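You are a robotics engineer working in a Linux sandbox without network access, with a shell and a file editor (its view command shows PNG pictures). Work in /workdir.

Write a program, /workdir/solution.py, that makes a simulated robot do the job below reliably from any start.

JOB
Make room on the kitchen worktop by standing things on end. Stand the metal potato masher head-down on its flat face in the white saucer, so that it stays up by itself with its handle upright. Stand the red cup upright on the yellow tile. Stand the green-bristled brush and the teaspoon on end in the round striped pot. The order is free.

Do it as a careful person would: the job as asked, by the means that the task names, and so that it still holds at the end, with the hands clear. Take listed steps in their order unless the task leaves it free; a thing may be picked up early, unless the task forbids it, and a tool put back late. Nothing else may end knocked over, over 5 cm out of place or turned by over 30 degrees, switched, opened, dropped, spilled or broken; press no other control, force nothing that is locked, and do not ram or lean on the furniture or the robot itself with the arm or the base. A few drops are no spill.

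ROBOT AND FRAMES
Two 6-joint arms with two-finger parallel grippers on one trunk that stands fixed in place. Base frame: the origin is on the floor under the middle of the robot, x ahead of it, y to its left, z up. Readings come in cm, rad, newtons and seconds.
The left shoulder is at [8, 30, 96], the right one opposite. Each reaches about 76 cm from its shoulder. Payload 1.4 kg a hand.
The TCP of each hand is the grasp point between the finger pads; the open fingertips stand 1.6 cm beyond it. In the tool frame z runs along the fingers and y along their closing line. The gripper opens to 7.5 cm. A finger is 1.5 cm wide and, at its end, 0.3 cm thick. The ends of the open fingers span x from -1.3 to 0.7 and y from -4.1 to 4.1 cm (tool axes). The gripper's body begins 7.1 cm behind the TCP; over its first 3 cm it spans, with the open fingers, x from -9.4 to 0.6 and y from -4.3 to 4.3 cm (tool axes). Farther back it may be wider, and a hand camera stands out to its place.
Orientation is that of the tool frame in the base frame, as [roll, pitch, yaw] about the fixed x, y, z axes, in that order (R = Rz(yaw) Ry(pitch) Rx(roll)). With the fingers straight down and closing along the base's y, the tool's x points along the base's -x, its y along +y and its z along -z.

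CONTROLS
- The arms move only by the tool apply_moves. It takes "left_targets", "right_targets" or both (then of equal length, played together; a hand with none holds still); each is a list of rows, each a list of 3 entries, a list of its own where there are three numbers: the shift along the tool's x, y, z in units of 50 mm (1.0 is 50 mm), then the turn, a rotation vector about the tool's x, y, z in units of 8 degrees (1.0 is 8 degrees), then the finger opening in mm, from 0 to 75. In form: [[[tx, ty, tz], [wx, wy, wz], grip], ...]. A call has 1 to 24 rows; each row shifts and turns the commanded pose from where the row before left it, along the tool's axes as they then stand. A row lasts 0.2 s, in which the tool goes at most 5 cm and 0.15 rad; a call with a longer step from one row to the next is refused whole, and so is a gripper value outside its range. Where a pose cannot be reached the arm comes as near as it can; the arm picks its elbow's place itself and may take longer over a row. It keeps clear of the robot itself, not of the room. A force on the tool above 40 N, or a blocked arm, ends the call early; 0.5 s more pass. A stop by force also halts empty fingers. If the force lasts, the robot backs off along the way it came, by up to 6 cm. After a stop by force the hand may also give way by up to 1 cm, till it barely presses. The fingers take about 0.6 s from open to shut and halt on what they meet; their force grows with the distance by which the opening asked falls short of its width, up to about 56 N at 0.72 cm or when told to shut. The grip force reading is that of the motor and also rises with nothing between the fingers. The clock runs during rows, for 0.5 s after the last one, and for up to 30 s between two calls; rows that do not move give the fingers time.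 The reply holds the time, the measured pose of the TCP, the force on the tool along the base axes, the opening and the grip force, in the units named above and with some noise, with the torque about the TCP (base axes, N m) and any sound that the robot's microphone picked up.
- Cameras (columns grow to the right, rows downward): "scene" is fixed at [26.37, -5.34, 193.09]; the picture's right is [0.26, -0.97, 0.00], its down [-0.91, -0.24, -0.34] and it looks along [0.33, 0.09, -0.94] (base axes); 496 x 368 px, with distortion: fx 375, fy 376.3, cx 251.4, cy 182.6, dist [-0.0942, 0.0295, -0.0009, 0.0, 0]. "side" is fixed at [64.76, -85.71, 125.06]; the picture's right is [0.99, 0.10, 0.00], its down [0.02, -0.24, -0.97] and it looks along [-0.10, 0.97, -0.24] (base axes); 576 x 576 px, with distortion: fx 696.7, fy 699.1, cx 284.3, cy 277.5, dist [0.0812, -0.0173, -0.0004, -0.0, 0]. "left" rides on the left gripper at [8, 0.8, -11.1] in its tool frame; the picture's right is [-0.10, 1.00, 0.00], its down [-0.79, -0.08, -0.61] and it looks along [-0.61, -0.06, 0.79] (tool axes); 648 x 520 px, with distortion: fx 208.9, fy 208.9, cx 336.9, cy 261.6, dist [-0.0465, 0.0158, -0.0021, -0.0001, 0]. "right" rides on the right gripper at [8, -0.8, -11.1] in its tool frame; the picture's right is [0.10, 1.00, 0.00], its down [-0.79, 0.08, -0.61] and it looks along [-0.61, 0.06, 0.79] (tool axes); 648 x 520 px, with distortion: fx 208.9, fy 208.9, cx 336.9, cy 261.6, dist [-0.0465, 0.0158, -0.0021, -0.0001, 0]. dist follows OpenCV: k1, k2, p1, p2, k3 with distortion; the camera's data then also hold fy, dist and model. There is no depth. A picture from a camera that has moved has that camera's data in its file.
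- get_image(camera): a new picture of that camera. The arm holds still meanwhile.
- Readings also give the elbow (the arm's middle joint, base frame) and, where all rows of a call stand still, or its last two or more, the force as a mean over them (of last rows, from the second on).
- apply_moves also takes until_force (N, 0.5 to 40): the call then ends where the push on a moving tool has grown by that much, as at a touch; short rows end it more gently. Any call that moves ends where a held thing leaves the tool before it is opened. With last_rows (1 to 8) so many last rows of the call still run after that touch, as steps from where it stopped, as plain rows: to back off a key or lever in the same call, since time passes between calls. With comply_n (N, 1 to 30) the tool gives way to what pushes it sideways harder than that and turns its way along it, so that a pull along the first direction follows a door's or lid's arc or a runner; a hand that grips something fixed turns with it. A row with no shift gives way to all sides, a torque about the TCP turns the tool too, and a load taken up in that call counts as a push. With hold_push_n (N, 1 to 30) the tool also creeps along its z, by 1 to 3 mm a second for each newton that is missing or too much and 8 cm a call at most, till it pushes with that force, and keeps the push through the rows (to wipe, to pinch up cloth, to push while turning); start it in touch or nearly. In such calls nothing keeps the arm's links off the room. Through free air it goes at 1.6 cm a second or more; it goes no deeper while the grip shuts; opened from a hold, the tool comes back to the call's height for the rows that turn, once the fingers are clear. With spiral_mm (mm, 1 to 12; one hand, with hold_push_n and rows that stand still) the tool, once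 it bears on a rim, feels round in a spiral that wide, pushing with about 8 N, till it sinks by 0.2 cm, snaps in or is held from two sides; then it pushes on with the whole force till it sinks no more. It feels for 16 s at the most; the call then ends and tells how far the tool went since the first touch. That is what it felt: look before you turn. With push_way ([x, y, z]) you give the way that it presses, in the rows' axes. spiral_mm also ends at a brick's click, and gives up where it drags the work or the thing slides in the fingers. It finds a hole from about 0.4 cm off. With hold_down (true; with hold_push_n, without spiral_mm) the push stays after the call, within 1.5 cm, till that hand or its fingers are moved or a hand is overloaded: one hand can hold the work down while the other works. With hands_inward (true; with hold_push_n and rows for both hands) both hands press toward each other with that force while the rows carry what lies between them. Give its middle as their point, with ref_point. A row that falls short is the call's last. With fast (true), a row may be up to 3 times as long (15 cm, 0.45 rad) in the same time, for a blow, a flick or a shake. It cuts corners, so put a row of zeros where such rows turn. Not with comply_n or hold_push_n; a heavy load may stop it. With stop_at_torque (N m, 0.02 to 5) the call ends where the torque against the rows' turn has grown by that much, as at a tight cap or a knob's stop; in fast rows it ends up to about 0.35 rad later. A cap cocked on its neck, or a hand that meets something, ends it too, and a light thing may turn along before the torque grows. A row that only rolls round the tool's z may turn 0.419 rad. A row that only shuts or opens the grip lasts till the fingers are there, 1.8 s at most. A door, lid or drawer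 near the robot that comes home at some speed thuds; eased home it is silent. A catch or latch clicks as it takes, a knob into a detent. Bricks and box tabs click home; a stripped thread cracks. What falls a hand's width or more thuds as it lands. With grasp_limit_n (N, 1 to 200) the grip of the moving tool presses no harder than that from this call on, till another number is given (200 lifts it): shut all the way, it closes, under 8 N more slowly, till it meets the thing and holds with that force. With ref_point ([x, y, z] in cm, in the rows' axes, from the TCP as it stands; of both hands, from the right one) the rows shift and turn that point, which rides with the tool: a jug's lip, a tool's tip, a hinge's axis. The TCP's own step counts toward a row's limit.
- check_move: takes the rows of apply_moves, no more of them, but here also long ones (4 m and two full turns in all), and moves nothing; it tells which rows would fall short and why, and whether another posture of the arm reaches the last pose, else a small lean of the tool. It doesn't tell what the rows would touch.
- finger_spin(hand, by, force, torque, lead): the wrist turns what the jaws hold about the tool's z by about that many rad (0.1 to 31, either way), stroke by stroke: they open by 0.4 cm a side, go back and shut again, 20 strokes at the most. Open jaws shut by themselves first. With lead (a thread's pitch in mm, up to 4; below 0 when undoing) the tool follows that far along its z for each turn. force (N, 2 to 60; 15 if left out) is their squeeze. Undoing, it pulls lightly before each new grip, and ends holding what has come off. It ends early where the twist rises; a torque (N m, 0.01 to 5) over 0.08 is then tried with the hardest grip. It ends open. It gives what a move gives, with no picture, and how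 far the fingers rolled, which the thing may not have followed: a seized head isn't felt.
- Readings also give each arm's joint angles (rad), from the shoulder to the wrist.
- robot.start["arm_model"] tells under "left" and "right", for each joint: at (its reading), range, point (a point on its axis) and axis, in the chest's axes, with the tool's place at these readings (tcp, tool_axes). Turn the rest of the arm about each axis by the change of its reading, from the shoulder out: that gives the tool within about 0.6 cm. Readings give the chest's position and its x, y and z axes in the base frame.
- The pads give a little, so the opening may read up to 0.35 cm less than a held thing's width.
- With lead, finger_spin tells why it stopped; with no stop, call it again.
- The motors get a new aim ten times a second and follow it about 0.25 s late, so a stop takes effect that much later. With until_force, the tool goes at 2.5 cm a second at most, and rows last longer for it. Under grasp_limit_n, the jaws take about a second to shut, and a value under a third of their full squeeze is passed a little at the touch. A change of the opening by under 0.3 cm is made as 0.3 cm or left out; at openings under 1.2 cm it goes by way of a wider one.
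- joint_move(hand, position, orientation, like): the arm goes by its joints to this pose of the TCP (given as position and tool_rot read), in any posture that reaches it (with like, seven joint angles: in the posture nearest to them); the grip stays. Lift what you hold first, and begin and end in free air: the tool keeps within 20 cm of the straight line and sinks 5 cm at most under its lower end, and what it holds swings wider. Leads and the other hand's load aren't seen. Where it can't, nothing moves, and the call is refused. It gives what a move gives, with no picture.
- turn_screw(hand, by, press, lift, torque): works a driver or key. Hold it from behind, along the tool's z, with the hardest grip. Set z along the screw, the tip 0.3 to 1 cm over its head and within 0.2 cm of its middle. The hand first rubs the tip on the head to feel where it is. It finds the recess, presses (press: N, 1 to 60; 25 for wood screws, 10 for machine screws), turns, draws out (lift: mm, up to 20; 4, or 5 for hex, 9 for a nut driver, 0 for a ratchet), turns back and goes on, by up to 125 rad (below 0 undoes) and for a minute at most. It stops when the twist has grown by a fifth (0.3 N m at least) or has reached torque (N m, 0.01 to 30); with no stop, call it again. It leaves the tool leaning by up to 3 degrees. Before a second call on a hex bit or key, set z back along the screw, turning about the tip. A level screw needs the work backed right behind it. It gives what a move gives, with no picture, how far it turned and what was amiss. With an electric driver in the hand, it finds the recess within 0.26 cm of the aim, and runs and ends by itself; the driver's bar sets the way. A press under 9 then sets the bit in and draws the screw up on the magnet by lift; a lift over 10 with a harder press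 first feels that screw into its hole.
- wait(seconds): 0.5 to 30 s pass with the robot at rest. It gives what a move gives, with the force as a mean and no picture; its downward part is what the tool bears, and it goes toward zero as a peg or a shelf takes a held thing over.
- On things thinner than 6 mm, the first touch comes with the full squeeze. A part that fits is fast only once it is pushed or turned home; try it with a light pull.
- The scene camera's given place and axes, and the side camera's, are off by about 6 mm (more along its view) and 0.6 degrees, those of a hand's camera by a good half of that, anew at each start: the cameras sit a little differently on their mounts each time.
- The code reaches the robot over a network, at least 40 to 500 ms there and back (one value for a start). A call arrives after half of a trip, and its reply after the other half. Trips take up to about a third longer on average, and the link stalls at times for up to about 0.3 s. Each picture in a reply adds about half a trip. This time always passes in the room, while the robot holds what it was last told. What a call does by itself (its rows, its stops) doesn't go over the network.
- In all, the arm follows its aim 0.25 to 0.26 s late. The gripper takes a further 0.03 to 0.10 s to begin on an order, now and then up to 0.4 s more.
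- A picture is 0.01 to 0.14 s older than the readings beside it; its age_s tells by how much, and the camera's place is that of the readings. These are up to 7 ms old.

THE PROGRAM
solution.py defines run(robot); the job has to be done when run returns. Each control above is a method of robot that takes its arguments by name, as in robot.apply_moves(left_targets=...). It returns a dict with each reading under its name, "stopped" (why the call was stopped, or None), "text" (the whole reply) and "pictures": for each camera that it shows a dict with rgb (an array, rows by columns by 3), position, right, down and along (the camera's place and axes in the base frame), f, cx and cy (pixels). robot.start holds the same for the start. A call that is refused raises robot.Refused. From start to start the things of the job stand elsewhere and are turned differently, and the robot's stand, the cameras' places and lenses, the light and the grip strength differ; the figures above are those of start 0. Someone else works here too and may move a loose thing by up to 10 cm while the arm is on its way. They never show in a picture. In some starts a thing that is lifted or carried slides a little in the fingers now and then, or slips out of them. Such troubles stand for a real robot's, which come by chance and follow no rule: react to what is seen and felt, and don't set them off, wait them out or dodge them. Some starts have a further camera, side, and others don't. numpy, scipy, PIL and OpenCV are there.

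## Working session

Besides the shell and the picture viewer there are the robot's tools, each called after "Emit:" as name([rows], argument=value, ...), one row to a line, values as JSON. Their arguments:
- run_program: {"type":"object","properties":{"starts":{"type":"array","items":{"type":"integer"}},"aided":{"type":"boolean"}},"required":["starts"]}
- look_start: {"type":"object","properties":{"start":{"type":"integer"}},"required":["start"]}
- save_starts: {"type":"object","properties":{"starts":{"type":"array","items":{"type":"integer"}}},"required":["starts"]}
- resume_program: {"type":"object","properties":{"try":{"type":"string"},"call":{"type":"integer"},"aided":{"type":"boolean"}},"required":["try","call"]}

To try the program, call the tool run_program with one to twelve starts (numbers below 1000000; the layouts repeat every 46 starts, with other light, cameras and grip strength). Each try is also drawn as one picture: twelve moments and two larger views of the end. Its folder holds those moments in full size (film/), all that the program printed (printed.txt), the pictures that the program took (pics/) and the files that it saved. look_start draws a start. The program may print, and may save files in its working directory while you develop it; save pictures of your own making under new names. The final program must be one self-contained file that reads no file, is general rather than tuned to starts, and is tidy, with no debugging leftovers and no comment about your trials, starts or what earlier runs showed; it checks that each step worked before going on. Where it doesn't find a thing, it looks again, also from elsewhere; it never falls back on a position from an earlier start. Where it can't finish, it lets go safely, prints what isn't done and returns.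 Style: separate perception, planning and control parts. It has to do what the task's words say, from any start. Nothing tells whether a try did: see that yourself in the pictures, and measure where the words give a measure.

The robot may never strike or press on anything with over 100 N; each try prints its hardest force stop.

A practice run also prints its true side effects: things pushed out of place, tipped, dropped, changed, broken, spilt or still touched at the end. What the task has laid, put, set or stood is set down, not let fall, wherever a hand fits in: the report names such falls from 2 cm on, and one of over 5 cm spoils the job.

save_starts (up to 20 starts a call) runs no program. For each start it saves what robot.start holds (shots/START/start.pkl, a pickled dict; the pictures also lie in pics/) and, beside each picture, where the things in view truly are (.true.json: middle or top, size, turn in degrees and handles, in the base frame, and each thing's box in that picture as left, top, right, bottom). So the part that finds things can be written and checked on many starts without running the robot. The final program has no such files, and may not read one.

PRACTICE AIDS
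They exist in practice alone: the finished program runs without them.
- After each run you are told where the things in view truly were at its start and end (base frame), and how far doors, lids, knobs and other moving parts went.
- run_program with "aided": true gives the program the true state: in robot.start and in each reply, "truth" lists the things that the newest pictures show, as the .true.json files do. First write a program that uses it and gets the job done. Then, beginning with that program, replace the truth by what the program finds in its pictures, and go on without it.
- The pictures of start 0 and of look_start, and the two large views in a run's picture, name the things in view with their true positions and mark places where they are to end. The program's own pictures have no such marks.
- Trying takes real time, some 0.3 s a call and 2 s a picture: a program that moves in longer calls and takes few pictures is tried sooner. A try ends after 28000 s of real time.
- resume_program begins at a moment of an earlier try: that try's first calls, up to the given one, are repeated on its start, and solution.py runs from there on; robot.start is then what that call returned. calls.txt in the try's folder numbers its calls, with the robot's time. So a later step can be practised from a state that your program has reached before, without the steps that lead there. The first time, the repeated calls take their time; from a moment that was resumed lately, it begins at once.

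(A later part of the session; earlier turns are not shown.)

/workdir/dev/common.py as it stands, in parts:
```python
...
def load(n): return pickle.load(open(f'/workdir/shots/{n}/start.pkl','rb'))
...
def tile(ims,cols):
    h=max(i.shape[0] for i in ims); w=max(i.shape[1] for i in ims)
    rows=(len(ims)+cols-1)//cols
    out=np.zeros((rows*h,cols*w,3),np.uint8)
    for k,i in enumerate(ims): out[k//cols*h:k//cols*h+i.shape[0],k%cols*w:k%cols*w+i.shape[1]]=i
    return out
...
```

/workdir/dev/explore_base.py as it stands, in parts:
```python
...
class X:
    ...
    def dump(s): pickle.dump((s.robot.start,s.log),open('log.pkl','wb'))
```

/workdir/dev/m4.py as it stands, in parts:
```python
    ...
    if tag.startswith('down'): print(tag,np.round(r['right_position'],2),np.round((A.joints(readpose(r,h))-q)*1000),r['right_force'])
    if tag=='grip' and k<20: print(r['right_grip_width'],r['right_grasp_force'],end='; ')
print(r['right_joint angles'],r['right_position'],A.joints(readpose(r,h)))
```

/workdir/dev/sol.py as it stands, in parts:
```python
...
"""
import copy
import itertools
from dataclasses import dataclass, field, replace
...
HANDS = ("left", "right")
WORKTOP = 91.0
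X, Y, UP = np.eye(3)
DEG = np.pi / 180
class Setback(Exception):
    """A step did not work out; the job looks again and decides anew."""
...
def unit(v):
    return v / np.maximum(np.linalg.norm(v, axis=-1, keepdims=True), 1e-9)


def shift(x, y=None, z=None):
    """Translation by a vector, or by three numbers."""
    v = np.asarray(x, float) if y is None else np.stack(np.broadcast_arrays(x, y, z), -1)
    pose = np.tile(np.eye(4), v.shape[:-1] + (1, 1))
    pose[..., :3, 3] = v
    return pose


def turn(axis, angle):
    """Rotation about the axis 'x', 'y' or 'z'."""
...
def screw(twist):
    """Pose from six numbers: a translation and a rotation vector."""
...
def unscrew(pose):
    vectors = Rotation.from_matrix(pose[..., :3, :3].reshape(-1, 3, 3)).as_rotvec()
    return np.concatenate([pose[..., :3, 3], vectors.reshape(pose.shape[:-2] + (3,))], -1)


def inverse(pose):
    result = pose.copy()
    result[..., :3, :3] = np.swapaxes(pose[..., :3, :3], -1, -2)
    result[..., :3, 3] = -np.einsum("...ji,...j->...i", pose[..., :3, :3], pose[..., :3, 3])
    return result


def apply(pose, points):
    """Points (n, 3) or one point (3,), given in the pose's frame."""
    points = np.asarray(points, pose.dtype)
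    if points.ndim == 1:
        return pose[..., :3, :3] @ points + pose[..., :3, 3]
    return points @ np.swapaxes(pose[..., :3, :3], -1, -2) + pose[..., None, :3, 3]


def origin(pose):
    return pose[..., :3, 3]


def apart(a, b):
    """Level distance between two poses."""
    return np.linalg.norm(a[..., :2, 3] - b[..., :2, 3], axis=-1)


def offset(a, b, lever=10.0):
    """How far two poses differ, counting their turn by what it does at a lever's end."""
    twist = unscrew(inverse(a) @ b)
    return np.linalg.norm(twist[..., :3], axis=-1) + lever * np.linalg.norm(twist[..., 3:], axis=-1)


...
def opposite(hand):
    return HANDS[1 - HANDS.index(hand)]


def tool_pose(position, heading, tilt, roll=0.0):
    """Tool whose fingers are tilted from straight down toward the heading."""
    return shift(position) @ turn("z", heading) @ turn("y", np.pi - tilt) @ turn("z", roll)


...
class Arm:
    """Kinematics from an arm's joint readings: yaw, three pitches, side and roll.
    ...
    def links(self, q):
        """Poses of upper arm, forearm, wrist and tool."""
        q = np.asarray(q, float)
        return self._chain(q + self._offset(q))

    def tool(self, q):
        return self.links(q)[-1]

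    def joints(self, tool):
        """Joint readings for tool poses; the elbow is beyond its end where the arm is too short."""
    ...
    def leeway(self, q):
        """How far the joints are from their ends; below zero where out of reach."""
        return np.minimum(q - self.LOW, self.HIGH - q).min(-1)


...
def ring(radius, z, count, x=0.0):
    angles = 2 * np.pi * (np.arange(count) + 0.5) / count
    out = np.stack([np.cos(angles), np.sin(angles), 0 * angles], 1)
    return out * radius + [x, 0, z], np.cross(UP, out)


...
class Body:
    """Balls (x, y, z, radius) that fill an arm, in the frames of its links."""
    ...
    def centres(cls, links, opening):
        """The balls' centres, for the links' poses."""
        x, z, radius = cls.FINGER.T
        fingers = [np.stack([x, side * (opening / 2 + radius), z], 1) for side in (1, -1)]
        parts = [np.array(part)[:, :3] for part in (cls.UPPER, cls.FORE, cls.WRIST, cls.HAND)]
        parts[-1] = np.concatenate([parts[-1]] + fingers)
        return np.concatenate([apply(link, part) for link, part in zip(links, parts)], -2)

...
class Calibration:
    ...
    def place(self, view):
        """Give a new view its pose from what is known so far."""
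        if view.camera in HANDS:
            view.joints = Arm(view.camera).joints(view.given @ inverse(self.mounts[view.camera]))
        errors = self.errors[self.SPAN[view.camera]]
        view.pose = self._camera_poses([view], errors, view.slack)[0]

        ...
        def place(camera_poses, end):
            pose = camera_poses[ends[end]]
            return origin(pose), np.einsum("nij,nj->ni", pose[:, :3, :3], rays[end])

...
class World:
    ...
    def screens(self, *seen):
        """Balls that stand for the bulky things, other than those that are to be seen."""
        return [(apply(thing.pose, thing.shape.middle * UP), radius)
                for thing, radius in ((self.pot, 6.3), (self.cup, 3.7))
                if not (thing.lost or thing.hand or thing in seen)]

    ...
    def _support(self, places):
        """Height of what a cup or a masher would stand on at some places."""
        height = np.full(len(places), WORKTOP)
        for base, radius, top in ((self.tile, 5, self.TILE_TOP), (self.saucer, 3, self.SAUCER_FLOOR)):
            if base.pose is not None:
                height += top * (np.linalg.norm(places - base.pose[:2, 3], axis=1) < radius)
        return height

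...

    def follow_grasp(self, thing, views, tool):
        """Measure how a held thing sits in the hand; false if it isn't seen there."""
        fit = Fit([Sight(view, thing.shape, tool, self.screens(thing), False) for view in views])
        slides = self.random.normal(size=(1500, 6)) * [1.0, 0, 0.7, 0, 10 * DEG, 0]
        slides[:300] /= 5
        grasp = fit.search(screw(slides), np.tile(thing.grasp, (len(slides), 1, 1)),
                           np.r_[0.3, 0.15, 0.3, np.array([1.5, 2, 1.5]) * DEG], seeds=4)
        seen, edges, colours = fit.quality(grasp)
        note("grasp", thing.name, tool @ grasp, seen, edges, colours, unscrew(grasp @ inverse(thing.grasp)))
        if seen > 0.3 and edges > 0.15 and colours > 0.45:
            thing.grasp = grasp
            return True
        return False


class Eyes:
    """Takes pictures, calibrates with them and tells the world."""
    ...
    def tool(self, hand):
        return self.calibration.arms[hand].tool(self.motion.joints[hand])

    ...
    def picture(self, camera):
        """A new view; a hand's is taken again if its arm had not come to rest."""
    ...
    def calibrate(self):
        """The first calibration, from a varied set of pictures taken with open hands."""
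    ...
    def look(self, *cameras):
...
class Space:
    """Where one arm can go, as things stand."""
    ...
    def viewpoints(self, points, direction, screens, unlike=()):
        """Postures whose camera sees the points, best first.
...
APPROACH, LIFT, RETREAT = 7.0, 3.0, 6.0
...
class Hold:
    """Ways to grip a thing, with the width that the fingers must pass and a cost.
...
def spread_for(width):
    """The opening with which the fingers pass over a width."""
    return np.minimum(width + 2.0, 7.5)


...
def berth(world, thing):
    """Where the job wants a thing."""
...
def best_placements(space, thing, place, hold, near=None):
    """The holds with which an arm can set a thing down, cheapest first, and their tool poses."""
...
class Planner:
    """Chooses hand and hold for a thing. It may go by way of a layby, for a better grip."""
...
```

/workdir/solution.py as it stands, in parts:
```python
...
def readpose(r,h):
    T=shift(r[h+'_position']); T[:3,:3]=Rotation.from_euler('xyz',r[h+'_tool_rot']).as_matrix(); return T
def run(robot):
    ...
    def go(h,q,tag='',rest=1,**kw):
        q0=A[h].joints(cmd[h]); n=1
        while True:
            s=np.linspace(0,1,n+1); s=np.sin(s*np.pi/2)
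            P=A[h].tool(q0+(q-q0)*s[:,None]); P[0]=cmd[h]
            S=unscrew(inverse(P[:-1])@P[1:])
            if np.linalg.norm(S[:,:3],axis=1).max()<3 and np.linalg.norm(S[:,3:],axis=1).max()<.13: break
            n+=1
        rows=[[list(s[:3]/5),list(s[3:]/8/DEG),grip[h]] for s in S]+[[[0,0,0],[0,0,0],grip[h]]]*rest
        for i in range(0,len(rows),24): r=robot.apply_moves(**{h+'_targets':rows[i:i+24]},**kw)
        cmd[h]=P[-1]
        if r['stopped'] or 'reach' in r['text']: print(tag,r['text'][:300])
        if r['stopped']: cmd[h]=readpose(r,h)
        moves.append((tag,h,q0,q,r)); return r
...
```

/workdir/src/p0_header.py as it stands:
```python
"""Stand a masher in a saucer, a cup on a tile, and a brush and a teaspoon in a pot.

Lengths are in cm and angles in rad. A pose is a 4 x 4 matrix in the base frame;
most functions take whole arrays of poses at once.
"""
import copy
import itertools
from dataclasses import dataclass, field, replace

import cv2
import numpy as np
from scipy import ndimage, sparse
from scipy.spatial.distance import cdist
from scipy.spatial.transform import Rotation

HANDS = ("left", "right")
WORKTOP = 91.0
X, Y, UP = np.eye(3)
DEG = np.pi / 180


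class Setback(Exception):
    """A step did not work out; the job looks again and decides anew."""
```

```bash
cd /workdir && cat > src/p8_control.py <<'E'
# ======================================================================
# Control: moving the arms and the fingers
# ======================================================================

class Motion:
    """Moves the arms, in terms of their joint readings, and works the fingers.

    aim and opening are what is commanded, joints and width what is read.
    """

    ROWS, ROW_LIMITS = 23, (3.0, 0.12)

    def __init__(self, robot):
        self.robot = robot
        self.arms = {hand: Arm(hand) for hand in HANDS}
        self.joints, self.width = {}, {}
        self.aim = self._read(robot.start)
        self.opening = {hand: 7.5 for hand in HANDS}

    def _read(self, reply):
        poses = {}
        for hand in HANDS:
            poses[hand] = shift(reply[hand + "_position"])
            poses[hand][:3, :3] = Rotation.from_euler("xyz", reply[hand + "_tool_rot"]).as_matrix()
            self.joints[hand] = self.arms[hand].joints(poses[hand])
            self.width[hand] = reply[hand + "_grip_width"]
        return poses

    def _play(self, hand, poses, openings):
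        """One call, with a row for each pose."""
        steps = unscrew(inverse(np.concatenate([[self.aim[hand]], poses[:-1]])) @ poses)
        rows = [[(step[:3] / 5).tolist(), (step[3:] / (8 * DEG)).tolist(), 10 * float(opening)]
                for step, opening in zip(steps, np.broadcast_to(openings, len(steps)))]
        try:
            reply = self.robot.apply_moves(**{hand + "_targets": rows})
        except self.robot.Refused as refusal:
            raise Setback(f"a move was refused: {refusal}") from refusal
        read = self._read(reply)
        note("move", hand, poses[-1], rows[-1][2], reply)
        self.opening[hand] = rows[-1][2] / 10
        self.aim[hand] = read[hand] if reply["stopped"] else poses[-1]
        if reply["stopped"]:
            raise Setback(f"the {hand} arm was stopped: {reply['stopped']}")

    def travel(self, hand, corners, pace=1.0):
        """Go straight in joint space from corner to corner, easing in and out."""
        arm = self.arms[hand]
        for goal in np.clip(corners, arm.LOW, arm.HIGH):
            start = arm.joints(self.aim[hand])
            poses = arm.tool(np.linspace(start, goal, 21))
            steps = np.linalg.norm(unscrew(inverse(poses[:-1]) @ poses[1:]).reshape(-1, 2, 3), axis=2)
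            rows = 20 * np.max(steps / self.ROW_LIMITS) * np.pi / 2 / pace
            calls = int(rows // self.ROWS) + 1
            shares = np.sin(np.linspace(0, np.pi / 2, int(rows / calls) + 2)[1:, None]) ** 2
            for call in range(calls):
                path = start + (goal - start) * (call + shares) / calls
                self._play(hand, arm.tool(path), self.opening[hand])

    def miss(self, hand, q):
        return offset(*self.arms[hand].tool([q, self.joints[hand]]))

    def step(self, hand, q):
        """A short, slow move that allows for how far the soft joints lag at present."""
        aimed = self.arms[hand].joints(self.aim[hand])
        self.travel(hand, [aimed + np.clip(q - self.joints[hand], -0.3, 0.3)], pace=0.3)

    def settle(self, hand, q, tolerance=0.2):
        for _ in range(3):
            if self.miss(hand, q) > tolerance:
                self.step(hand, q)

    def rests_at(self, hand, q):
        """Whether an arm, found at these joint readings, has stood still since its last ones."""
        still = self.miss(hand, q) < 0.08
        self.joints[hand] = q
        return still

    def _fingers(self, hand, openings):
        self._play(hand, np.tile(self.aim[hand], (len(openings), 1, 1)), openings)

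    def spread(self, hand, opening):
        if abs(opening - self.opening[hand]) > 0.3:
            self._fingers(hand, [opening])

    def grip(self, hand, width):
        """Close in slowly on something about so wide, then squeeze."""
        self._fingers(hand, list(np.arange(self.opening[hand], max(width, 1.2) - 0.3, -0.4)[1:]) + [0, 0])

    def release(self, hand, opening):
        """Ease the squeeze, then open slowly."""
        first = min(max(self.width[hand], 0.9) + 0.3, opening)
        self._fingers(hand, list(np.arange(first, opening - 0.3, 0.5)) + [opening, opening])


class Handler:
    """Picks things up and sets them down, watching as it goes."""

    PACE_WITH_LOAD = 0.7

    def __init__(self, motion, eyes):
        self.motion, self.eyes, self.world = motion, eyes, eyes.world
        self.rests = {hand: arm.joints(tool_pose([30, 47 * arm.side, 113], 35 * DEG * arm.side, 45 * DEG))
                      for hand, arm in motion.arms.items()}

    def arm(self, hand):
        return self.eyes.calibration.arms[hand]

    def go(self, hand, q):
        """Travel along a free route."""
        space = Space(self.eyes, hand)
        route = space.route(self.motion.joints[hand], q, self.motion.width[hand])
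        if route is None:
            raise Setback(f"no free way for the {hand} arm")
        self.motion.travel(hand, route[1:], self.PACE_WITH_LOAD if space.load else 1.0)

    def rest(self, hand):
        if self.motion.miss(hand, self.rests[hand]) > 3:
            self.go(hand, self.rests[hand])

    def glide(self, hand, goal, settle=False):
        """Move the tool straight to a pose, in short steps that each correct the last."""
        start = self.eyes.tool(hand)
        count = int(offset(start, goal, 20) / 2.2) + 1
        shares = np.arange(1, count + 1)[:, None] / count
        path = self.arm(hand).joints(start @ screw(shares * unscrew(inverse(start) @ goal)))
        if self.arm(hand).leeway(path).min() < -0.01:
            raise Setback(f"out of the {hand} arm's reach")
        for q in path:
            self.motion.step(hand, q)
            if self.motion.miss(hand, q) > 1.5:
                raise Setback(f"something is in the way of the {hand} hand")
        if settle:
            self.motion.settle(hand, path[-1])

    def watch(self, hand, points, direction, screens=(), keep_off=None, unlike=()):
        """Bring a hand's camera to where it sees the points; false if there is no way."""
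        space = Space(self.eyes, hand, keep_off)
        for q in space.viewpoints(points, direction, screens, unlike)[:6]:
            with contextlib.suppress(Setback):
                self.go(hand, q)
                return True
        return False

    def _sight(self, hand, thing, planned, *cameras):
        """Look at a thing that is about to be gripped."""
        self.eyes.look(hand, *cameras)
        if thing.lost or np.abs(thing.points() - thing.points(planned)).max() > 1.2:
            raise Setback(f"the {thing.name} is not where it was")

    def pick(self, hand, thing, hold):
        planned = thing.pose
        self.rest(opposite(hand))
        self.motion.spread(hand, 7.5)
        self.go(hand, self.arm(hand).joints(planned @ hold.tools @ shift(0, 0, -APPROACH)))
        self._sight(hand, thing, planned, "scene")
        self.motion.spread(hand, spread_for(hold.width))
        try:
            self.glide(hand, thing.pose @ hold.tools @ shift(0, 0, -2.5), settle=True)
            self._sight(hand, thing, planned)
            self.glide(hand, thing.pose @ hold.tools @ shift(0, 0, -0.7))
            self.glide(hand, thing.pose @ hold.tools, settle=True)
            self.motion.grip(hand, hold.width)
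        except Setback:
            self.back_off(hand, spread_for(hold.width))
            raise
        along, _, deeper = origin(inverse(self.eyes.tool(hand)) @ thing.pose @ hold.tools)
        thing.hand, thing.grasp = hand, shift(along, 0, deeper) @ inverse(hold.seated)
        note("gripped", thing.name, hand, self.motion.width[hand], self.eyes.tool(hand), thing.grasp)
        self.glide(hand, shift(LIFT * UP) @ self.eyes.tool(hand))
        self.check_load(thing, hand, "scene")

    def check_load(self, thing, *cameras):
        """Measure how a thing sits in the hand."""
        views = self.eyes.look(*cameras)
        if not self.world.follow_grasp(thing, views, self.eyes.tool(thing.hand)):
            raise Setback(f"the {thing.name} is not seen in the hand")

    def back_off(self, hand, opening):
        """Open the fingers and draw them back along themselves."""
        self.motion.release(hand, opening)
        self.glide(hand, self.eyes.tool(hand) @ shift(0, 0, -RETREAT))

    def _placement(self, thing, place, width):
        """The tool pose with which to set the held thing down."""
        seated = inverse(thing.grasp)[None]
        hold = Hold(seated, seated, np.array([width]), np.zeros(1), np.zeros(1))
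        rest = Body.centres(self.arm(opposite(thing.hand)).links(self.rests[opposite(thing.hand)]), 7.5)
        tools = best_placements(Space(self.eyes, thing.hand, rest), thing, place, hold,
                                self.motion.joints[thing.hand])[1]
        if not len(tools):
            raise Setback(f"the {thing.name} can't be set down as it sits in the hand")
        return tools[0]

    def _watch_placing(self, thing, down, rise):
        """Bring the free hand's camera to see a placing from the side."""
        hand, other = thing.hand, opposite(thing.hand)
        path = np.array([shift(rise * UP) @ down, down, down @ shift(0, 0, -RETREAT)])
        balls = Body.centres(self.arm(hand).links(self.arm(hand).joints(path)), 3.0)
        points = apply(path[:2] @ thing.grasp, thing.shape.hull[:12]).reshape(-1, 3)
        side = unit(np.cross(down[:3, 2], UP) + 0.01 * Y)
        side *= np.sign(side @ (self.arm(other).base - origin(down)))
        points = points[points[:, 2] > self.world.rim_around(points)]
        self.watch(other, points, side + 0.5 * UP, self.world.screens(), balls.reshape(-1, 3))

    def put(self, thing, place, width):
        hand, other = thing.hand, opposite(thing.hand)
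        lifted = shift(place.rise * UP)

        def corrected():
            """The tool pose, as thing and base are now known to be."""
            if place.base is not None and place.base.lost:
                raise Setback(f"the {place.base.name} is not where it was")
            return shift(place.centre) @ stance @ inverse(thing.grasp)

        for _ in range(4):
            down = self._placement(thing, place, width)
            stance = shift(-place.centre) @ down @ thing.grasp
            if offset(self.eyes.tool(hand), lifted @ down) > 4:
                self.rest(other)
            self.go(hand, self.arm(hand).joints(lifted @ down))
            self._watch_placing(thing, down, place.rise)
            self.check_load(thing, other, hand, "scene")
            if offset(corrected(), down) < 2:
                break
        else:
            raise Setback(f"the {thing.name} keeps shifting")
        self.glide(hand, lifted @ corrected(), settle=True)
        self.glide(hand, shift((place.rise - 2) * UP) @ corrected(), settle=True)
        self.check_load(thing, other, hand)
        self.glide(hand, shift(-0.1 * UP) @ corrected(), settle=True)
        pose = self.eyes.tool(hand) @ thing.grasp
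        note("release", thing.name, pose)
        self.world.set_down(thing, pose, place.base)
        self.back_off(hand, spread_for(width))


E
cat > src/p9_job.py <<'E'
# ======================================================================
# The job
# ======================================================================

class Job:
    """Surveys the worktop, then stands each thing in its place until all are seen there."""

    ATTEMPTS = 6

    def __init__(self, robot):
        self.motion = Motion(robot)
        self.eyes = Eyes(robot, self.motion)
        self.world = self.eyes.world
        self.handler = Handler(self.motion, self.eyes)
        self.planner = Planner(self.eyes, self.handler.rests)
        self.things = [self.world.masher, self.world.cup, self.world.spoon, self.world.brush]
        self.visited = {hand: [] for hand in HANDS}

    def view_from(self, hand, points, direction):
        """Take a hand to a new viewpoint."""
        if self.handler.watch(hand, points, direction, unlike=self.visited[hand]):
            self.visited[hand].append(self.motion.joints[hand])

    def survey(self):
        for hand, arm in self.motion.arms.items():
            raised = tool_pose([29, 30 * arm.side, max(100, self.motion.aim[hand][2, 3])], 0, 0)
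            self.motion.travel(hand, [arm.joints(raised), self.handler.rests[hand]])
        self.eyes.picture("scene")
        for hand, arm in self.motion.arms.items():
            self.eyes.picture(hand)
            for ahead, aside, direction in ((60, 15, (-1, 1, 1)), (45, 15, (-0.3, 0, 1)),
                                            (65, -5, (-1, 0, 0.5)), (50, 0, (-1, -0.5, 1)),
                                            (75, 10, (-1, 0, 0.3))):
                patch = ring(12, WORKTOP, 8)[0] + [ahead, aside * arm.side, 0]
                self.view_from(hand, patch, np.array(direction) * [1, arm.side, 1])
                self.eyes.picture(hand)
            self.handler.rest(hand)
        self.eyes.calibrate()

    def seek(self, thing):
        """Look for a thing from more and more places."""
        random = np.random.default_rng(len(self.eyes.calibration.views))
        for hand in HANDS * 3:
            if not thing.lost:
                return
            if any(other.hand == hand for other in self.things):
                continue
            centre = np.r_[random.uniform((45, -25), (70, 25)), WORKTOP]
            if thing.pose is not None and random.uniform() < 0.7:
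                centre = origin(thing.pose) * (1, 1, 0) + WORKTOP * UP
            self.view_from(hand, ring(12, 0, 8)[0] + centre, UP + random.normal(size=3) / 2)
            self.eyes.look(hand)
            self.handler.rest(hand)
            self.eyes.look("scene")
        if thing.lost:
            raise Setback(f"the {thing.name} is not to be found")

    def move(self, thing):
        """Take a thing to its berth, or to a layby from which it can get there."""
        for needed in (self.world.hob, berth(self.world, thing).base, thing):
            self.seek(needed)
        if self.world.in_place(thing):
            return
        plans = self.planner.plans(thing, may_detour=True)
        if not plans:
            raise Setback(f"no way to take the {thing.name}")
        plan = plans[0]
        note("plan", thing.name, plan.hand, plan.hold, plan.place.base is not None)
        self.handler.pick(plan.hand, thing, plan.hold)
        self.handler.put(thing, plan.place, plan.hold.width)
        self.eyes.look(*HANDS)

    def recover(self):
        """Get the hands empty and out of the way, and look anew."""
        for thing in self.things:
            if thing.hand:
                hand = thing.hand
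                thing.pose, thing.hand = self.eyes.tool(hand) @ thing.grasp, None
                thing.lost, thing.views = True, []
                with contextlib.suppress(Setback):
                    self.handler.back_off(hand, 4.0)
        for hand in HANDS:
            with contextlib.suppress(Setback):
                self.handler.rest(hand)
        self.eyes.look("scene")

    def run(self):
        self.survey()
        attempts = dict.fromkeys(self.things, 0)
        while True:
            due = [thing for thing in self.things
                   if not self.world.in_place(thing) and attempts[thing] < self.ATTEMPTS]
            if not due:
                break
            attempts[due[0]] += 1
            try:
                self.move(due[0])
            except Setback as setback:
                print(f"Setback: {setback}.")
                note("setback", str(setback))
                self.recover()
        self.recover()
        undone = [thing.name for thing in self.things if not self.world.in_place(thing)]
        print("Not done: " + ", ".join(undone) if undone else "All four things stand in their places.")


def run(robot):
    Job(robot).run()
E
python3 - <<'E'
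p='src/p0_header.py'; s=open(p).read()
s=s.replace('import copy\n','import contextlib\nimport copy\n'); open(p,'w').write(s)
p='src/p6_world.py'; s=open(p).read()
s=s.replace('''    def follow_grasp(self''','''    def rim_around(self, points):
        """The height below which points are hidden in the pot."""
        inside = np.linalg.norm(points[:, :2] - self.pot.pose[:2, 3], axis=1) < 6
        return WORKTOP - 1 + inside * (self.POT_RIM + 1.5)

    def set_down(self, thing, pose, base):
        """Note that a thing has been let go of, on a base or on the bare worktop."""
        thing.hand, thing.views, thing.stowed = None, [], base is self.pot
        if not thing.stowed:
            rests = thing.shape.rests
            rest = rests[np.argmax(rests[:, 2, :3] @ pose[2, :3])]
            level = pose @ inverse(rest)
            height = self._support(level[None, :2, 3])[0] if base else WORKTOP
            heading = np.arctan2(level[1, 0], level[0, 0])
            pose = shift(*level[:2, 3], height) @ turn("z", heading) @ rest
        thing.pose = pose

    def in_place(self, thing):
        """Whether a thing has been seen to stand where the job wants it."""
        if thing.lost or thing.hand:
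            return False
        if thing in (self.spoon, self.brush):
            return thing.stowed
        base, reach = (self.saucer, 1.5) if thing is self.masher else (self.tile, 2.5)
        return bool(not base.lost and thing.pose[2, 2] > 0.99 and apart(thing.pose, base.pose) < reach)

    def follow_grasp(self''')
open(p,'w').write(s)
E
cat > dev/logger.py <<'E'


# ---- dev only
import pickle as _pk, time as _tm, traceback as _tb, resource as _rs
_F=open('log.pkl','wb')
def note(kind,*a):
    if kind=='picture':
        c,v,t=a; a=(c,dict(given=v.given,pose=v.pose,joints=v.joints,focal=v.focal,centre=v.centre,dist=v.dist,wood=v.wood,hidden=np.packbits(v.hidden),jpg=cv2.imencode('.png',v.rgb)[1]),t)
    if kind=='move': a=a[:3]+({k:x for k,x in a[3].items() if k!='pictures'},)
    if kind=='plan': a=a[:2]+(vars(a[2]),)+a[3:]
    _pk.dump((kind,_tm.process_time(),a),_F); _F.flush()
def run(robot):
    j=Job(robot); adj=j.eyes.calibration.adjust
    def adjust(t):
        adj(t); C=j.eyes.calibration; note('cal',C.errors,[v.pose for v in C.views],len(C.matches),C.mounts)
    j.eyes.calibration.adjust=adjust
    try: j.run()
    finally: print('cpu',round(_tm.process_time()),'MB',_rs.getrusage(0).ru_maxrss//1024)
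E
cat > dev/build.sh <<'E'
#!/bin/bash
cd /workdir; cat src/p*.py > dev/sol.py; cat dev/sol.py dev/logger.py $1 > solution.py; python3 -m pyflakes solution.py 2>/dev/null; python3 -c "import ast;ast.parse(open('solution.py').read())"
E
dev/build.sh; cd dev; export OMP_NUM_THREADS=1 OPENBLAS_NUM_THREADS=1; cat > t.py <<'E'
from plantest import *
# dry run of the survey's viewpoints and routes with a fake robot
st=load(0)
class R:
    start=st
    class Refused(Exception): pass
    def __init__(s): s.P={h:readpose(st,h) for h in HANDS}; s.t=0; s.g={h:7.5 for h in HANDS}
    def apply_moves(s,**k):
        (key,rows),=k.items(); h=key[:-8]; assert len(rows)<=24
        for r in rows:
            assert np.linalg.norm(r[0])<1 and np.linalg.norm(r[1])*8*DEG<.15
            s.P[h]=s.P[h]@screw(np.r_[np.array(r[0])*5,np.array(r[1])*8*DEG]); s.g[h]=r[2]/10
        s.t+=.2*len(rows)+.5; o={'stopped':None}
        for h in HANDS: o[h+'_position']=origin(s.P[h]); o[h+'_tool_rot']=Rotation.from_matrix(s.P[h][:3,:3]).as_euler('xyz'); o[h+'_grip_width']=s.g[h]
        return o
r=R(); j=Job(r)
def pic(c):
    if c in HANDS: T=j.eyes.tool(c); print(c,j.motion.joints[c],origin(T),T[:3,2],round(r.t),round(time.process_time()))
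j.eyes.picture=pic; j.eyes.calibrate=lambda:None
j.survey(); print(r.t)
E
python3 t.py
```

```text
left [ 0.62 -0.33  1.64  1.05  0.01  0.01] [ 30.  47. 113.] [ 0.58  0.41 -0.71] 10 2
left [-0.37 -0.39  2.1   0.09 -0.6   0.75] [ 43.03  28.41 115.37] [ 0.95  0.24 -0.19] 15 2
left [-0.88  0.32  1.18  1.38 -0.99  0.1 ] [ 38.8   12.54 111.93] [ 0.73  0.42 -0.53] 19 2
left [-0.63 -0.03  1.88  0.02  0.26 -1.01] [ 39.5   -4.25 112.99] [ 0.6  -0.75 -0.27] 26 3
left [-0.91 -0.69  2.5  -0.12 -0.58 -1.65] [ 31.25   6.58 114.  ] [ 0.94 -0.32 -0.1 ] 29 3
left [ 0.33  0.01  1.56  1.34  0.62 -1.45] [ 39.12  27.41 110.33] [ 0.36 -0.49 -0.79] 35 3
right [-0.62 -0.33  1.64  1.05 -0.01 -0.01] [ 30. -47. 113.] [ 0.58 -0.41 -0.71] 41 3
right [-0.16 -0.18  1.61  0.9  -0.37  0.4 ] [ 40.89 -27.84 112.95] [ 0.72  0.25 -0.64] 44 4
right [ 0.79 -0.78  2.35  0.28  0.41 -1.43] [ 33.27 -17.81 114.46] [ 0.91  0.34 -0.25] 52 4
right [ 1.    0.18  1.94 -0.58  0.55  1.19] [ 39.72  13.14 113.8 ] [0.9  0.44 0.03] 61 4
right [0.8  0.26 0.98 1.31 0.3  1.23] [ 36.32  -0.17 113.8 ] [ 0.58  0.17 -0.79] 65 4
right [ 1.06  0.25  1.47  0.37  1.18 -0.71] [ 40.72  -1.81 115.38] [ 0.97 -0.16 -0.19] 72 4
79.7
```

Emit:
run_program(starts=[3,5,12,18], aided=true)

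```text
start 3: the program ran to its end; ended at 3242 s after 635 calls; force stops 0; side effects: cup broken; cup was dropped, not set down; coffee cup was let fall 6109 cm into its place; picture: runs/008_start3/film.png
truly, at the start (base frame, cm): potato masher middle [62.0, 2.2, 104.5], turned 0.0 degrees; dishwasher tablet saucer middle [75.0, 23.0, 91.8], turned -90.0 degrees; coffee cup middle [56.1, -23.5, 94.0], turned -77.0 degrees; tile trivet middle [70.1, -15.4, 91.6], turned -102.0 degrees; pastry brush middle [47.7, 28.9, 91.6], turned -8.0 degrees; striped pot middle [47.8, -1.6, 96.9], turned -90.0 degrees; teaspoon middle [46.7, 15.5, 91.7], turned -116.0 degrees; dishwasher start button middle [38.0, -20.1, 77.1], slid to -0.0 (shut 0.0, open 0.2); oven temperature dial middle [34.5, 47.1, 80.6], turned to 0.0 degrees (shut 0.0, open 260.0); dishwasher power button middle [38.0, 13.9, 77.1], slid to -0.0 (shut 0.0, open 0.2); hob front left knob middle [50.3, 39.6, 93.0], turned to 0.0 degrees (shut 0.0, open 160.0); dishwasher program dial middle [37.1, 7.9, 77.7], turned to 0.0 degrees (shut 0.0, open 240.0); hob back left knob middle [62.3, 39.6, 93.0], turned to 0.0 degrees (shut 0.0, open 160.0); hob back right knob middle [74.3, 39.6, 93.0], turned to 0.0 degrees (shut 0.0, open 160.0)
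truly, at the end (base frame, cm): potato masher middle [74.7, 22.9, 105.0], turned -3.0 degrees; dishwasher tablet saucer middle [75.0, 23.0, 91.8], turned -90.0 degrees; coffee cup middle [224.9, -5116.6, -5996.8], turned -85.0 degrees; tile trivet middle [70.1, -15.4, 91.6], turned -102.0 degrees; pastry brush middle [49.4, -2.9, 101.3], turned -38.0 degrees; striped pot middle [47.8, -1.6, 96.9], turned -90.0 degrees; teaspoon middle [49.4, 13.4, 91.7], turned -99.0 degrees; hob front left knob middle [50.3, 39.6, 93.0], turned to 0.0 degrees (shut 0.0, open 160.0); oven temperature dial middle [34.5, 47.1, 80.6], turned to 0.0 degrees (shut 0.0, open 260.0); kettle lid middle [17.2, -80.2, 112.5], turned to -0.0 degrees (shut 0.0, open 82.0); kettle middle [18.7, -77.8, 102.4], turned 60.0 degrees; hob back left knob middle [62.3, 39.6, 93.0], turned to 0.0 degrees (shut 0.0, open 160.0); kettle switch middle [28.2, -80.6, 94.8], turned to 0.0 degrees (shut 0.0, open 14.0); kettle base middle [17.1, -80.6, 92.1], turned 60.0 degrees
truly, parts that move: dishwasher start button slides from 0 (shut) to 2 (open) mm: -0 at the start, -0 to -0 on the way, -0 at the end; oven temperature dial turns from 0 (shut) to 260 (open) degrees: 0 at the start, 0 to 0 on the way, 0 at the end; dishwasher power button slides from 0 (shut) to 2 (open) mm: -0 at the start, -0 to -0 on the way, -0 at the end; hob front left knob turns from 0 (shut) to 160 (open) degrees: 0 at the start, 0 to 0 on the way, 0 at the end; dishwasher program dial turns from 0 (shut) to 240 (open) degrees: 0 at the start, 0 to 0 on the way, 0 at the end; hob back left knob turns from 0 (shut) to 160 (open) degrees: 0 at the start, 0 to 0 on the way, 0 at the end; hob back right knob turns from 0 (shut) to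 160 (open) degrees: 0 at the start, 0 to 0 on the way, 0 at the end; kettle lid turns from 0 (shut) to 82 (open) degrees: -0 at the start, -0 to -0 on the way, -0 at the end
Setback: something is in the way of the left hand.
Setback: the masher is not to be found.
Setback: the masher is not to be found.
Setback: something is in the way of the right hand.
Setback: the cup is not to be found.
Setback: the cup is not to be found.
Setback: no free way for the right arm.
Setback: the cup is not to be found.
Setback: the cup is not to be found.
Setback: the cup is not to be found.
Setback: the teaspoon is not seen in the hand.
Setback: the teaspoon is not where it was.
Setback: the teaspoon can't be set down as it sits in the hand.
Setback: the teaspoon is not seen in the hand.
Setback: the teaspoon is not where it was.
Setback: the teaspoon is not where it was.
Not done: cup, teaspoon
cpu 1907 MB 961

start 5: the program ran to its end; ended at 1447 s after 574 calls; force stops 0; side effects: none; picture: runs/008_start5/film.png
truly, at the start (base frame, cm): potato masher middle [62.0, 2.2, 104.5], turned 0.0 degrees; dishwasher tablet saucer middle [75.0, 23.0, 91.8], turned -90.0 degrees; coffee cup middle [44.7, -24.6, 94.0], turned 143.0 degrees; tile trivet middle [67.0, -9.8, 91.6], turned 54.0 degrees; pastry brush middle [56.5, 20.6, 91.6], turned 102.0 degrees; striped pot middle [47.8, -1.6, 96.9], turned -90.0 degrees; teaspoon middle [42.5, 28.1, 91.7], turned -89.0 degrees; dishwasher start button middle [38.0, -20.1, 77.1], slid to -0.0 (shut 0.0, open 0.2); oven temperature dial middle [34.5, 47.1, 80.6], turned to 0.0 degrees (shut 0.0, open 260.0); dishwasher power button middle [38.0, 13.9, 77.1], slid to -0.0 (shut 0.0, open 0.2); hob front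 left knob middle [50.3, 39.6, 93.0], turned to 0.0 degrees (shut 0.0, open 160.0); dishwasher program dial middle [37.1, 7.9, 77.7], turned to 0.0 degrees (shut 0.0, open 240.0); hob back left knob middle [62.3, 39.6, 93.0], turned to 0.0 degrees (shut 0.0, open 160.0); hob back right knob middle [74.3, 39.6, 93.0], turned to 0.0 degrees (shut 0.0, open 160.0)
truly, at the end (base frame, cm): potato masher middle [73.3, 20.4, 104.5], turned 0.0 degrees; dishwasher tablet saucer middle [75.1, 27.1, 91.8], turned -93.0 degrees; coffee cup middle [64.5, -11.4, 95.2], turned -149.0 degrees; tile trivet middle [67.0, -9.8, 91.6], turned 53.0 degrees; pastry brush middle [45.3, -1.9, 101.6], turned -178.0 degrees; striped pot middle [47.8, -1.6, 96.9], turned -90.0 degrees; teaspoon middle [42.5, 28.1, 91.7], turned -89.0 degrees; hob front left knob middle [50.3, 39.6, 93.0], turned to 0.0 degrees (shut 0.0, open 160.0); oven temperature dial middle [34.5, 47.1, 80.6], turned to 0.0 degrees (shut 0.0, open 260.0); kettle lid middle [17.2, -80.2, 112.5], turned to -0.0 degrees (shut 0.0, open 82.0); kettle middle [18.7, -77.8, 102.4], turned 60.0 degrees; hob back left knob middle [62.3, 39.6, 93.0], turned to 0.0 degrees (shut 0.0, open 160.0); kettle switch middle [28.2, -80.6, 94.8], turned to 0.0 degrees (shut 0.0, open 14.0); kettle base middle [17.1, -80.6, 92.1], turned 60.0 degrees
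truly, parts that move: dishwasher start button slides from 0 (shut) to 2 (open) mm: -0 at the start, -0 to -0 on the way, -0 at the end; oven temperature dial turns from 0 (shut) to 260 (open) degrees: 0 at the start, 0 to 0 on the way, 0 at the end; dishwasher power button slides from 0 (shut) to 2 (open) mm: -0 at the start, -0 to -0 on the way, -0 at the end; hob front left knob turns from 0 (shut) to 160 (open) degrees: 0 at the start, 0 to 0 on the way, 0 at the end; dishwasher program dial turns from 0 (shut) to 240 (open) degrees: 0 at the start, 0 to 0 on the way, 0 at the end; hob back left knob turns from 0 (shut) to 160 (open) degrees: 0 at the start, 0 to 0 on the way, 0 at the end; hob back right knob turns from 0 (shut) to 160 (open) degrees: 0 at the start, 0 to 0 on the way, 0 at the end; kettle lid turns from 0 (shut) to 82 (open) degrees: -0 at the start, -0 to -0 on the way, -0 at the end
Setback: the masher can't be set down as it sits in the hand.
Setback: the masher can't be set down as it sits in the hand.
Setback: the masher can't be set down as it sits in the hand.
Setback: the masher is not where it was.
Setback: something is in the way of the left hand.
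Setback: something is in the way of the left hand.
Setback: something is in the way of the right hand.
Setback: the teaspoon is not seen in the hand.
Setback: the teaspoon is not seen in the hand.
Setback: the teaspoon is not where it was.
Setback: something is in the way of the right hand.
Setback: the teaspoon is not seen in the hand.
Setback: no free way for the left arm.
Not done: masher, teaspoon
cpu 647 MB 860

start 12: the program ran to its end; ended at 1185 s after 445 calls; force stops 0; side effects: none; picture: runs/008_start12/film.png
truly, at the start (base frame, cm): potato masher middle [57.0, -2.8, 104.5], turned 0.0 degrees; dishwasher tablet saucer middle [70.0, 18.0, 91.8], turned -90.0 degrees; coffee cup middle [46.6, -21.9, 94.0], turned 93.0 degrees; tile trivet middle [61.7, -22.2, 91.6], turned 61.0 degrees; pastry brush middle [47.9, 19.9, 91.6], turned -22.0 degrees; striped pot middle [42.8, -6.6, 96.9], turned -90.0 degrees; teaspoon middle [33.3, 15.8, 91.7], turned 78.0 degrees; hob front left knob middle [45.3, 34.6, 93.0], turned to 0.0 degrees (shut 0.0, open 160.0); oven temperature dial middle [29.5, 42.1, 80.6], turned to 0.0 degrees (shut 0.0, open 260.0); hob back left knob middle [57.3, 34.6, 93.0], turned to 0.0 degrees (shut 0.0, open 160.0); dishwasher power button middle [33.0, 8.9, 77.1], slid to -0.0 (shut 0.0, open 0.2); dishwasher start button middle [33.0, -25.1, 77.1], slid to -0.0 (shut 0.0, open 0.2); dishwasher program dial middle [32.1, 2.9, 77.7], turned to 0.0 degrees (shut 0.0, open 240.0); kettle middle [13.7, -82.8, 102.4], turned 60.0 degrees; kettle switch middle [23.2, -85.6, 94.8], turned to 0.0 degrees (shut 0.0, open 14.0); hob back right knob middle [69.3, 34.6, 93.0], turned to 0.0 degrees (shut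 0.0, open 160.0)
truly, at the end (base frame, cm): potato masher middle [69.8, 17.8, 105.0], turned -3.0 degrees; dishwasher tablet saucer middle [70.0, 18.0, 91.8], turned -90.0 degrees; coffee cup middle [62.2, -20.5, 95.2], turned 55.0 degrees; tile trivet middle [61.7, -22.2, 91.6], turned 61.0 degrees; pastry brush middle [44.2, -7.8, 101.1], turned -50.0 degrees; striped pot middle [42.8, -6.6, 96.9], turned -90.0 degrees; teaspoon middle [33.3, 15.8, 91.7], turned 78.0 degrees; hob front left knob middle [45.3, 34.6, 93.0], turned to 0.0 degrees (shut 0.0, open 160.0); oven temperature dial middle [29.5, 42.1, 80.6], turned to 0.0 degrees (shut 0.0, open 260.0); hob back left knob middle [57.3, 34.6, 93.0], turned to 0.0 degrees (shut 0.0, open 160.0); kettle middle [13.7, -82.8, 102.4], turned 60.0 degrees; kettle lid middle [12.2, -85.2, 112.5], turned to -0.0 degrees (shut 0.0, open 82.0); kettle switch middle [23.2, -85.6, 94.8], turned to 0.0 degrees (shut 0.0, open 14.0); hob back right knob middle [69.3, 34.6, 93.0], turned to 0.0 degrees (shut 0.0, open 160.0)
truly, parts that move: hob front left knob turns from 0 (shut) to 160 (open) degrees: 0 at the start, 0 to 0 on the way, 0 at the end; oven temperature dial turns from 0 (shut) to 260 (open) degrees: 0 at the start, 0 to 0 on the way, 0 at the end; hob back left knob turns from 0 (shut) to 160 (open) degrees: 0 at the start, 0 to 0 on the way, 0 at the end; dishwasher power button slides from 0 (shut) to 2 (open) mm: -0 at the start, -0 to -0 on the way, -0 at the end; dishwasher start button slides from 0 (shut) to 2 (open) mm: -0 at the start, -0 to -0 on the way, -0 at the end; dishwasher program dial turns from 0 (shut) to 240 (open) degrees: 0 at the start, 0 to 0 on the way, 0 at the end; kettle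 switch turns from 0 (shut) to 14 (open) degrees: 0 at the start, 0 to 0 on the way, 0 at the end; hob back right knob turns from 0 (shut) to 160 (open) degrees: 0 at the start, 0 to 0 on the way, 0 at the end
Setback: something is in the way of the left hand.
Setback: something is in the way of the left hand.
Setback: something is in the way of the left hand.
Setback: something is in the way of the left hand.
Setback: the cup is not where it was.
Setback: the cup is not where it was.
Setback: the right arm was stopped: stopped in row 4 (right hand): the held thing left the tool; the commanded pose is now the measured one.
Setback: the teaspoon is not seen in the hand.
Setback: the teaspoon is not where it was.
Setback: no way to take the teaspoon.
Setback: no way to take the teaspoon.
Setback: no way to take the teaspoon.
Setback: no way to take the teaspoon.
Setback: out of the left arm's reach.
Setback: out of the left arm's reach.
Not done: teaspoon
cpu 567 MB 832

start 18: the program ran to its end; ended at 3243 s after 761 calls; force stops 0; side effects: cup broken; cup was dropped, not set down; coffee cup was let fall 6108 cm into its place; picture: runs/008_start18/film.png
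truly, at the start (base frame, cm): potato masher middle [62.0, 2.2, 104.5], turned 0.0 degrees; dishwasher tablet saucer middle [75.0, 23.0, 91.8], turned -90.0 degrees; coffee cup middle [63.0, -28.0, 94.0], turned -30.0 degrees; tile trivet middle [62.0, -7.9, 91.6], turned 87.0 degrees; pastry brush middle [60.4, 21.7, 91.6], turned 112.0 degrees; striped pot middle [47.8, -1.6, 96.9], turned -90.0 degrees; teaspoon middle [40.6, 22.1, 91.7], turned 122.0 degrees; dishwasher start button middle [38.0, -20.1, 77.1], slid to -0.0 (shut 0.0, open 0.2); oven temperature dial middle [34.5, 47.1, 80.6], turned to 0.0 degrees (shut 0.0, open 260.0); dishwasher power button middle [38.0, 13.9, 77.1], slid to -0.0 (shut 0.0, open 0.2); hob front left knob middle [50.3, 39.6, 93.0], turned to 0.0 degrees (shut 0.0, open 160.0); dishwasher program dial middle [37.1, 7.9, 77.7], turned to 0.0 degrees (shut 0.0, open 240.0); hob back left knob middle [62.3, 39.6, 93.0], turned to 0.0 degrees (shut 0.0, open 160.0)
truly, at the end (base frame, cm): potato masher middle [59.7, 4.7, 104.5], turned -31.0 degrees; dishwasher tablet saucer middle [75.0, 23.0, 91.8], turned -90.0 degrees; coffee cup middle [226.7, -5115.8, -5997.0], turned -26.0 degrees; tile trivet middle [62.0, -7.9, 91.6], turned 87.0 degrees; pastry brush middle [47.6, -3.5, 101.6], turned -60.0 degrees; striped pot middle [47.8, -1.6, 96.9], turned -90.0 degrees; teaspoon middle [40.6, 22.1, 91.7], turned 122.0 degrees; hob front left knob middle [50.3, 39.6, 93.0], turned to 0.0 degrees (shut 0.0, open 160.0); kettle lid middle [17.2, -80.2, 112.5], turned to -0.0 degrees (shut 0.0, open 82.0); kettle middle [18.7, -77.8, 102.4], turned 60.0 degrees; kettle switch middle [28.2, -80.6, 94.8], turned to 0.0 degrees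 (shut 0.0, open 14.0); hob back left knob middle [62.3, 39.6, 93.0], turned to 0.0 degrees (shut 0.0, open 160.0); kettle base middle [17.1, -80.6, 92.1], turned 60.0 degrees
truly, parts that move: dishwasher start button slides from 0 (shut) to 2 (open) mm: -0 at the start, -0 to -0 on the way, -0 at the end; oven temperature dial turns from 0 (shut) to 260 (open) degrees: 0 at the start, 0 to 0 on the way, 0 at the end; dishwasher power button slides from 0 (shut) to 2 (open) mm: -0 at the start, -0 to -0 on the way, -0 at the end; hob front left knob turns from 0 (shut) to 160 (open) degrees: 0 at the start, 0 to 0 on the way, 0 at the end; dishwasher program dial turns from 0 (shut) to 240 (open) degrees: 0 at the start, 0 to 0 on the way, 0 at the end; hob back left knob turns from 0 (shut) to 160 (open) degrees: 0 at the start, 0 to 0 on the way, 0 at the end; kettle lid turns from 0 (shut) to 82 (open) degrees: -0 at the start, -0 to -0 on the way, -0 at the end; kettle switch turns from 0 (shut) to 14 (open) degrees: 0 at the start, 0 to 0 on the way, 0 at the end
Setback: no free way for the left arm.
Setback: something is in the way of the left hand.
Setback: something is in the way of the left hand.
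Setback: something is in the way of the left hand.
Setback: something is in the way of the left hand.
Setback: something is in the way of the left hand.
Setback: something is in the way of the right hand.
Setback: the cup is not to be found.
Setback: the cup is not to be found.
Setback: the cup is not to be found.
Setback: the cup is not to be found.
Setback: the cup is not to be found.
Setback: the teaspoon is not seen in the hand.
Setback: the teaspoon is not seen in the hand.
Setback: something is in the way of the left hand.
Setback: the teaspoon is not where it was.
Setback: something is in the way of the right hand.
Setback: the teaspoon is not seen in the hand.
Setback: something is in the way of the left hand.
Setback: something is in the way of the left hand.
Setback: something is in the way of the left hand.
Not done: masher, cup, teaspoon
cpu 1993 MB 958
```

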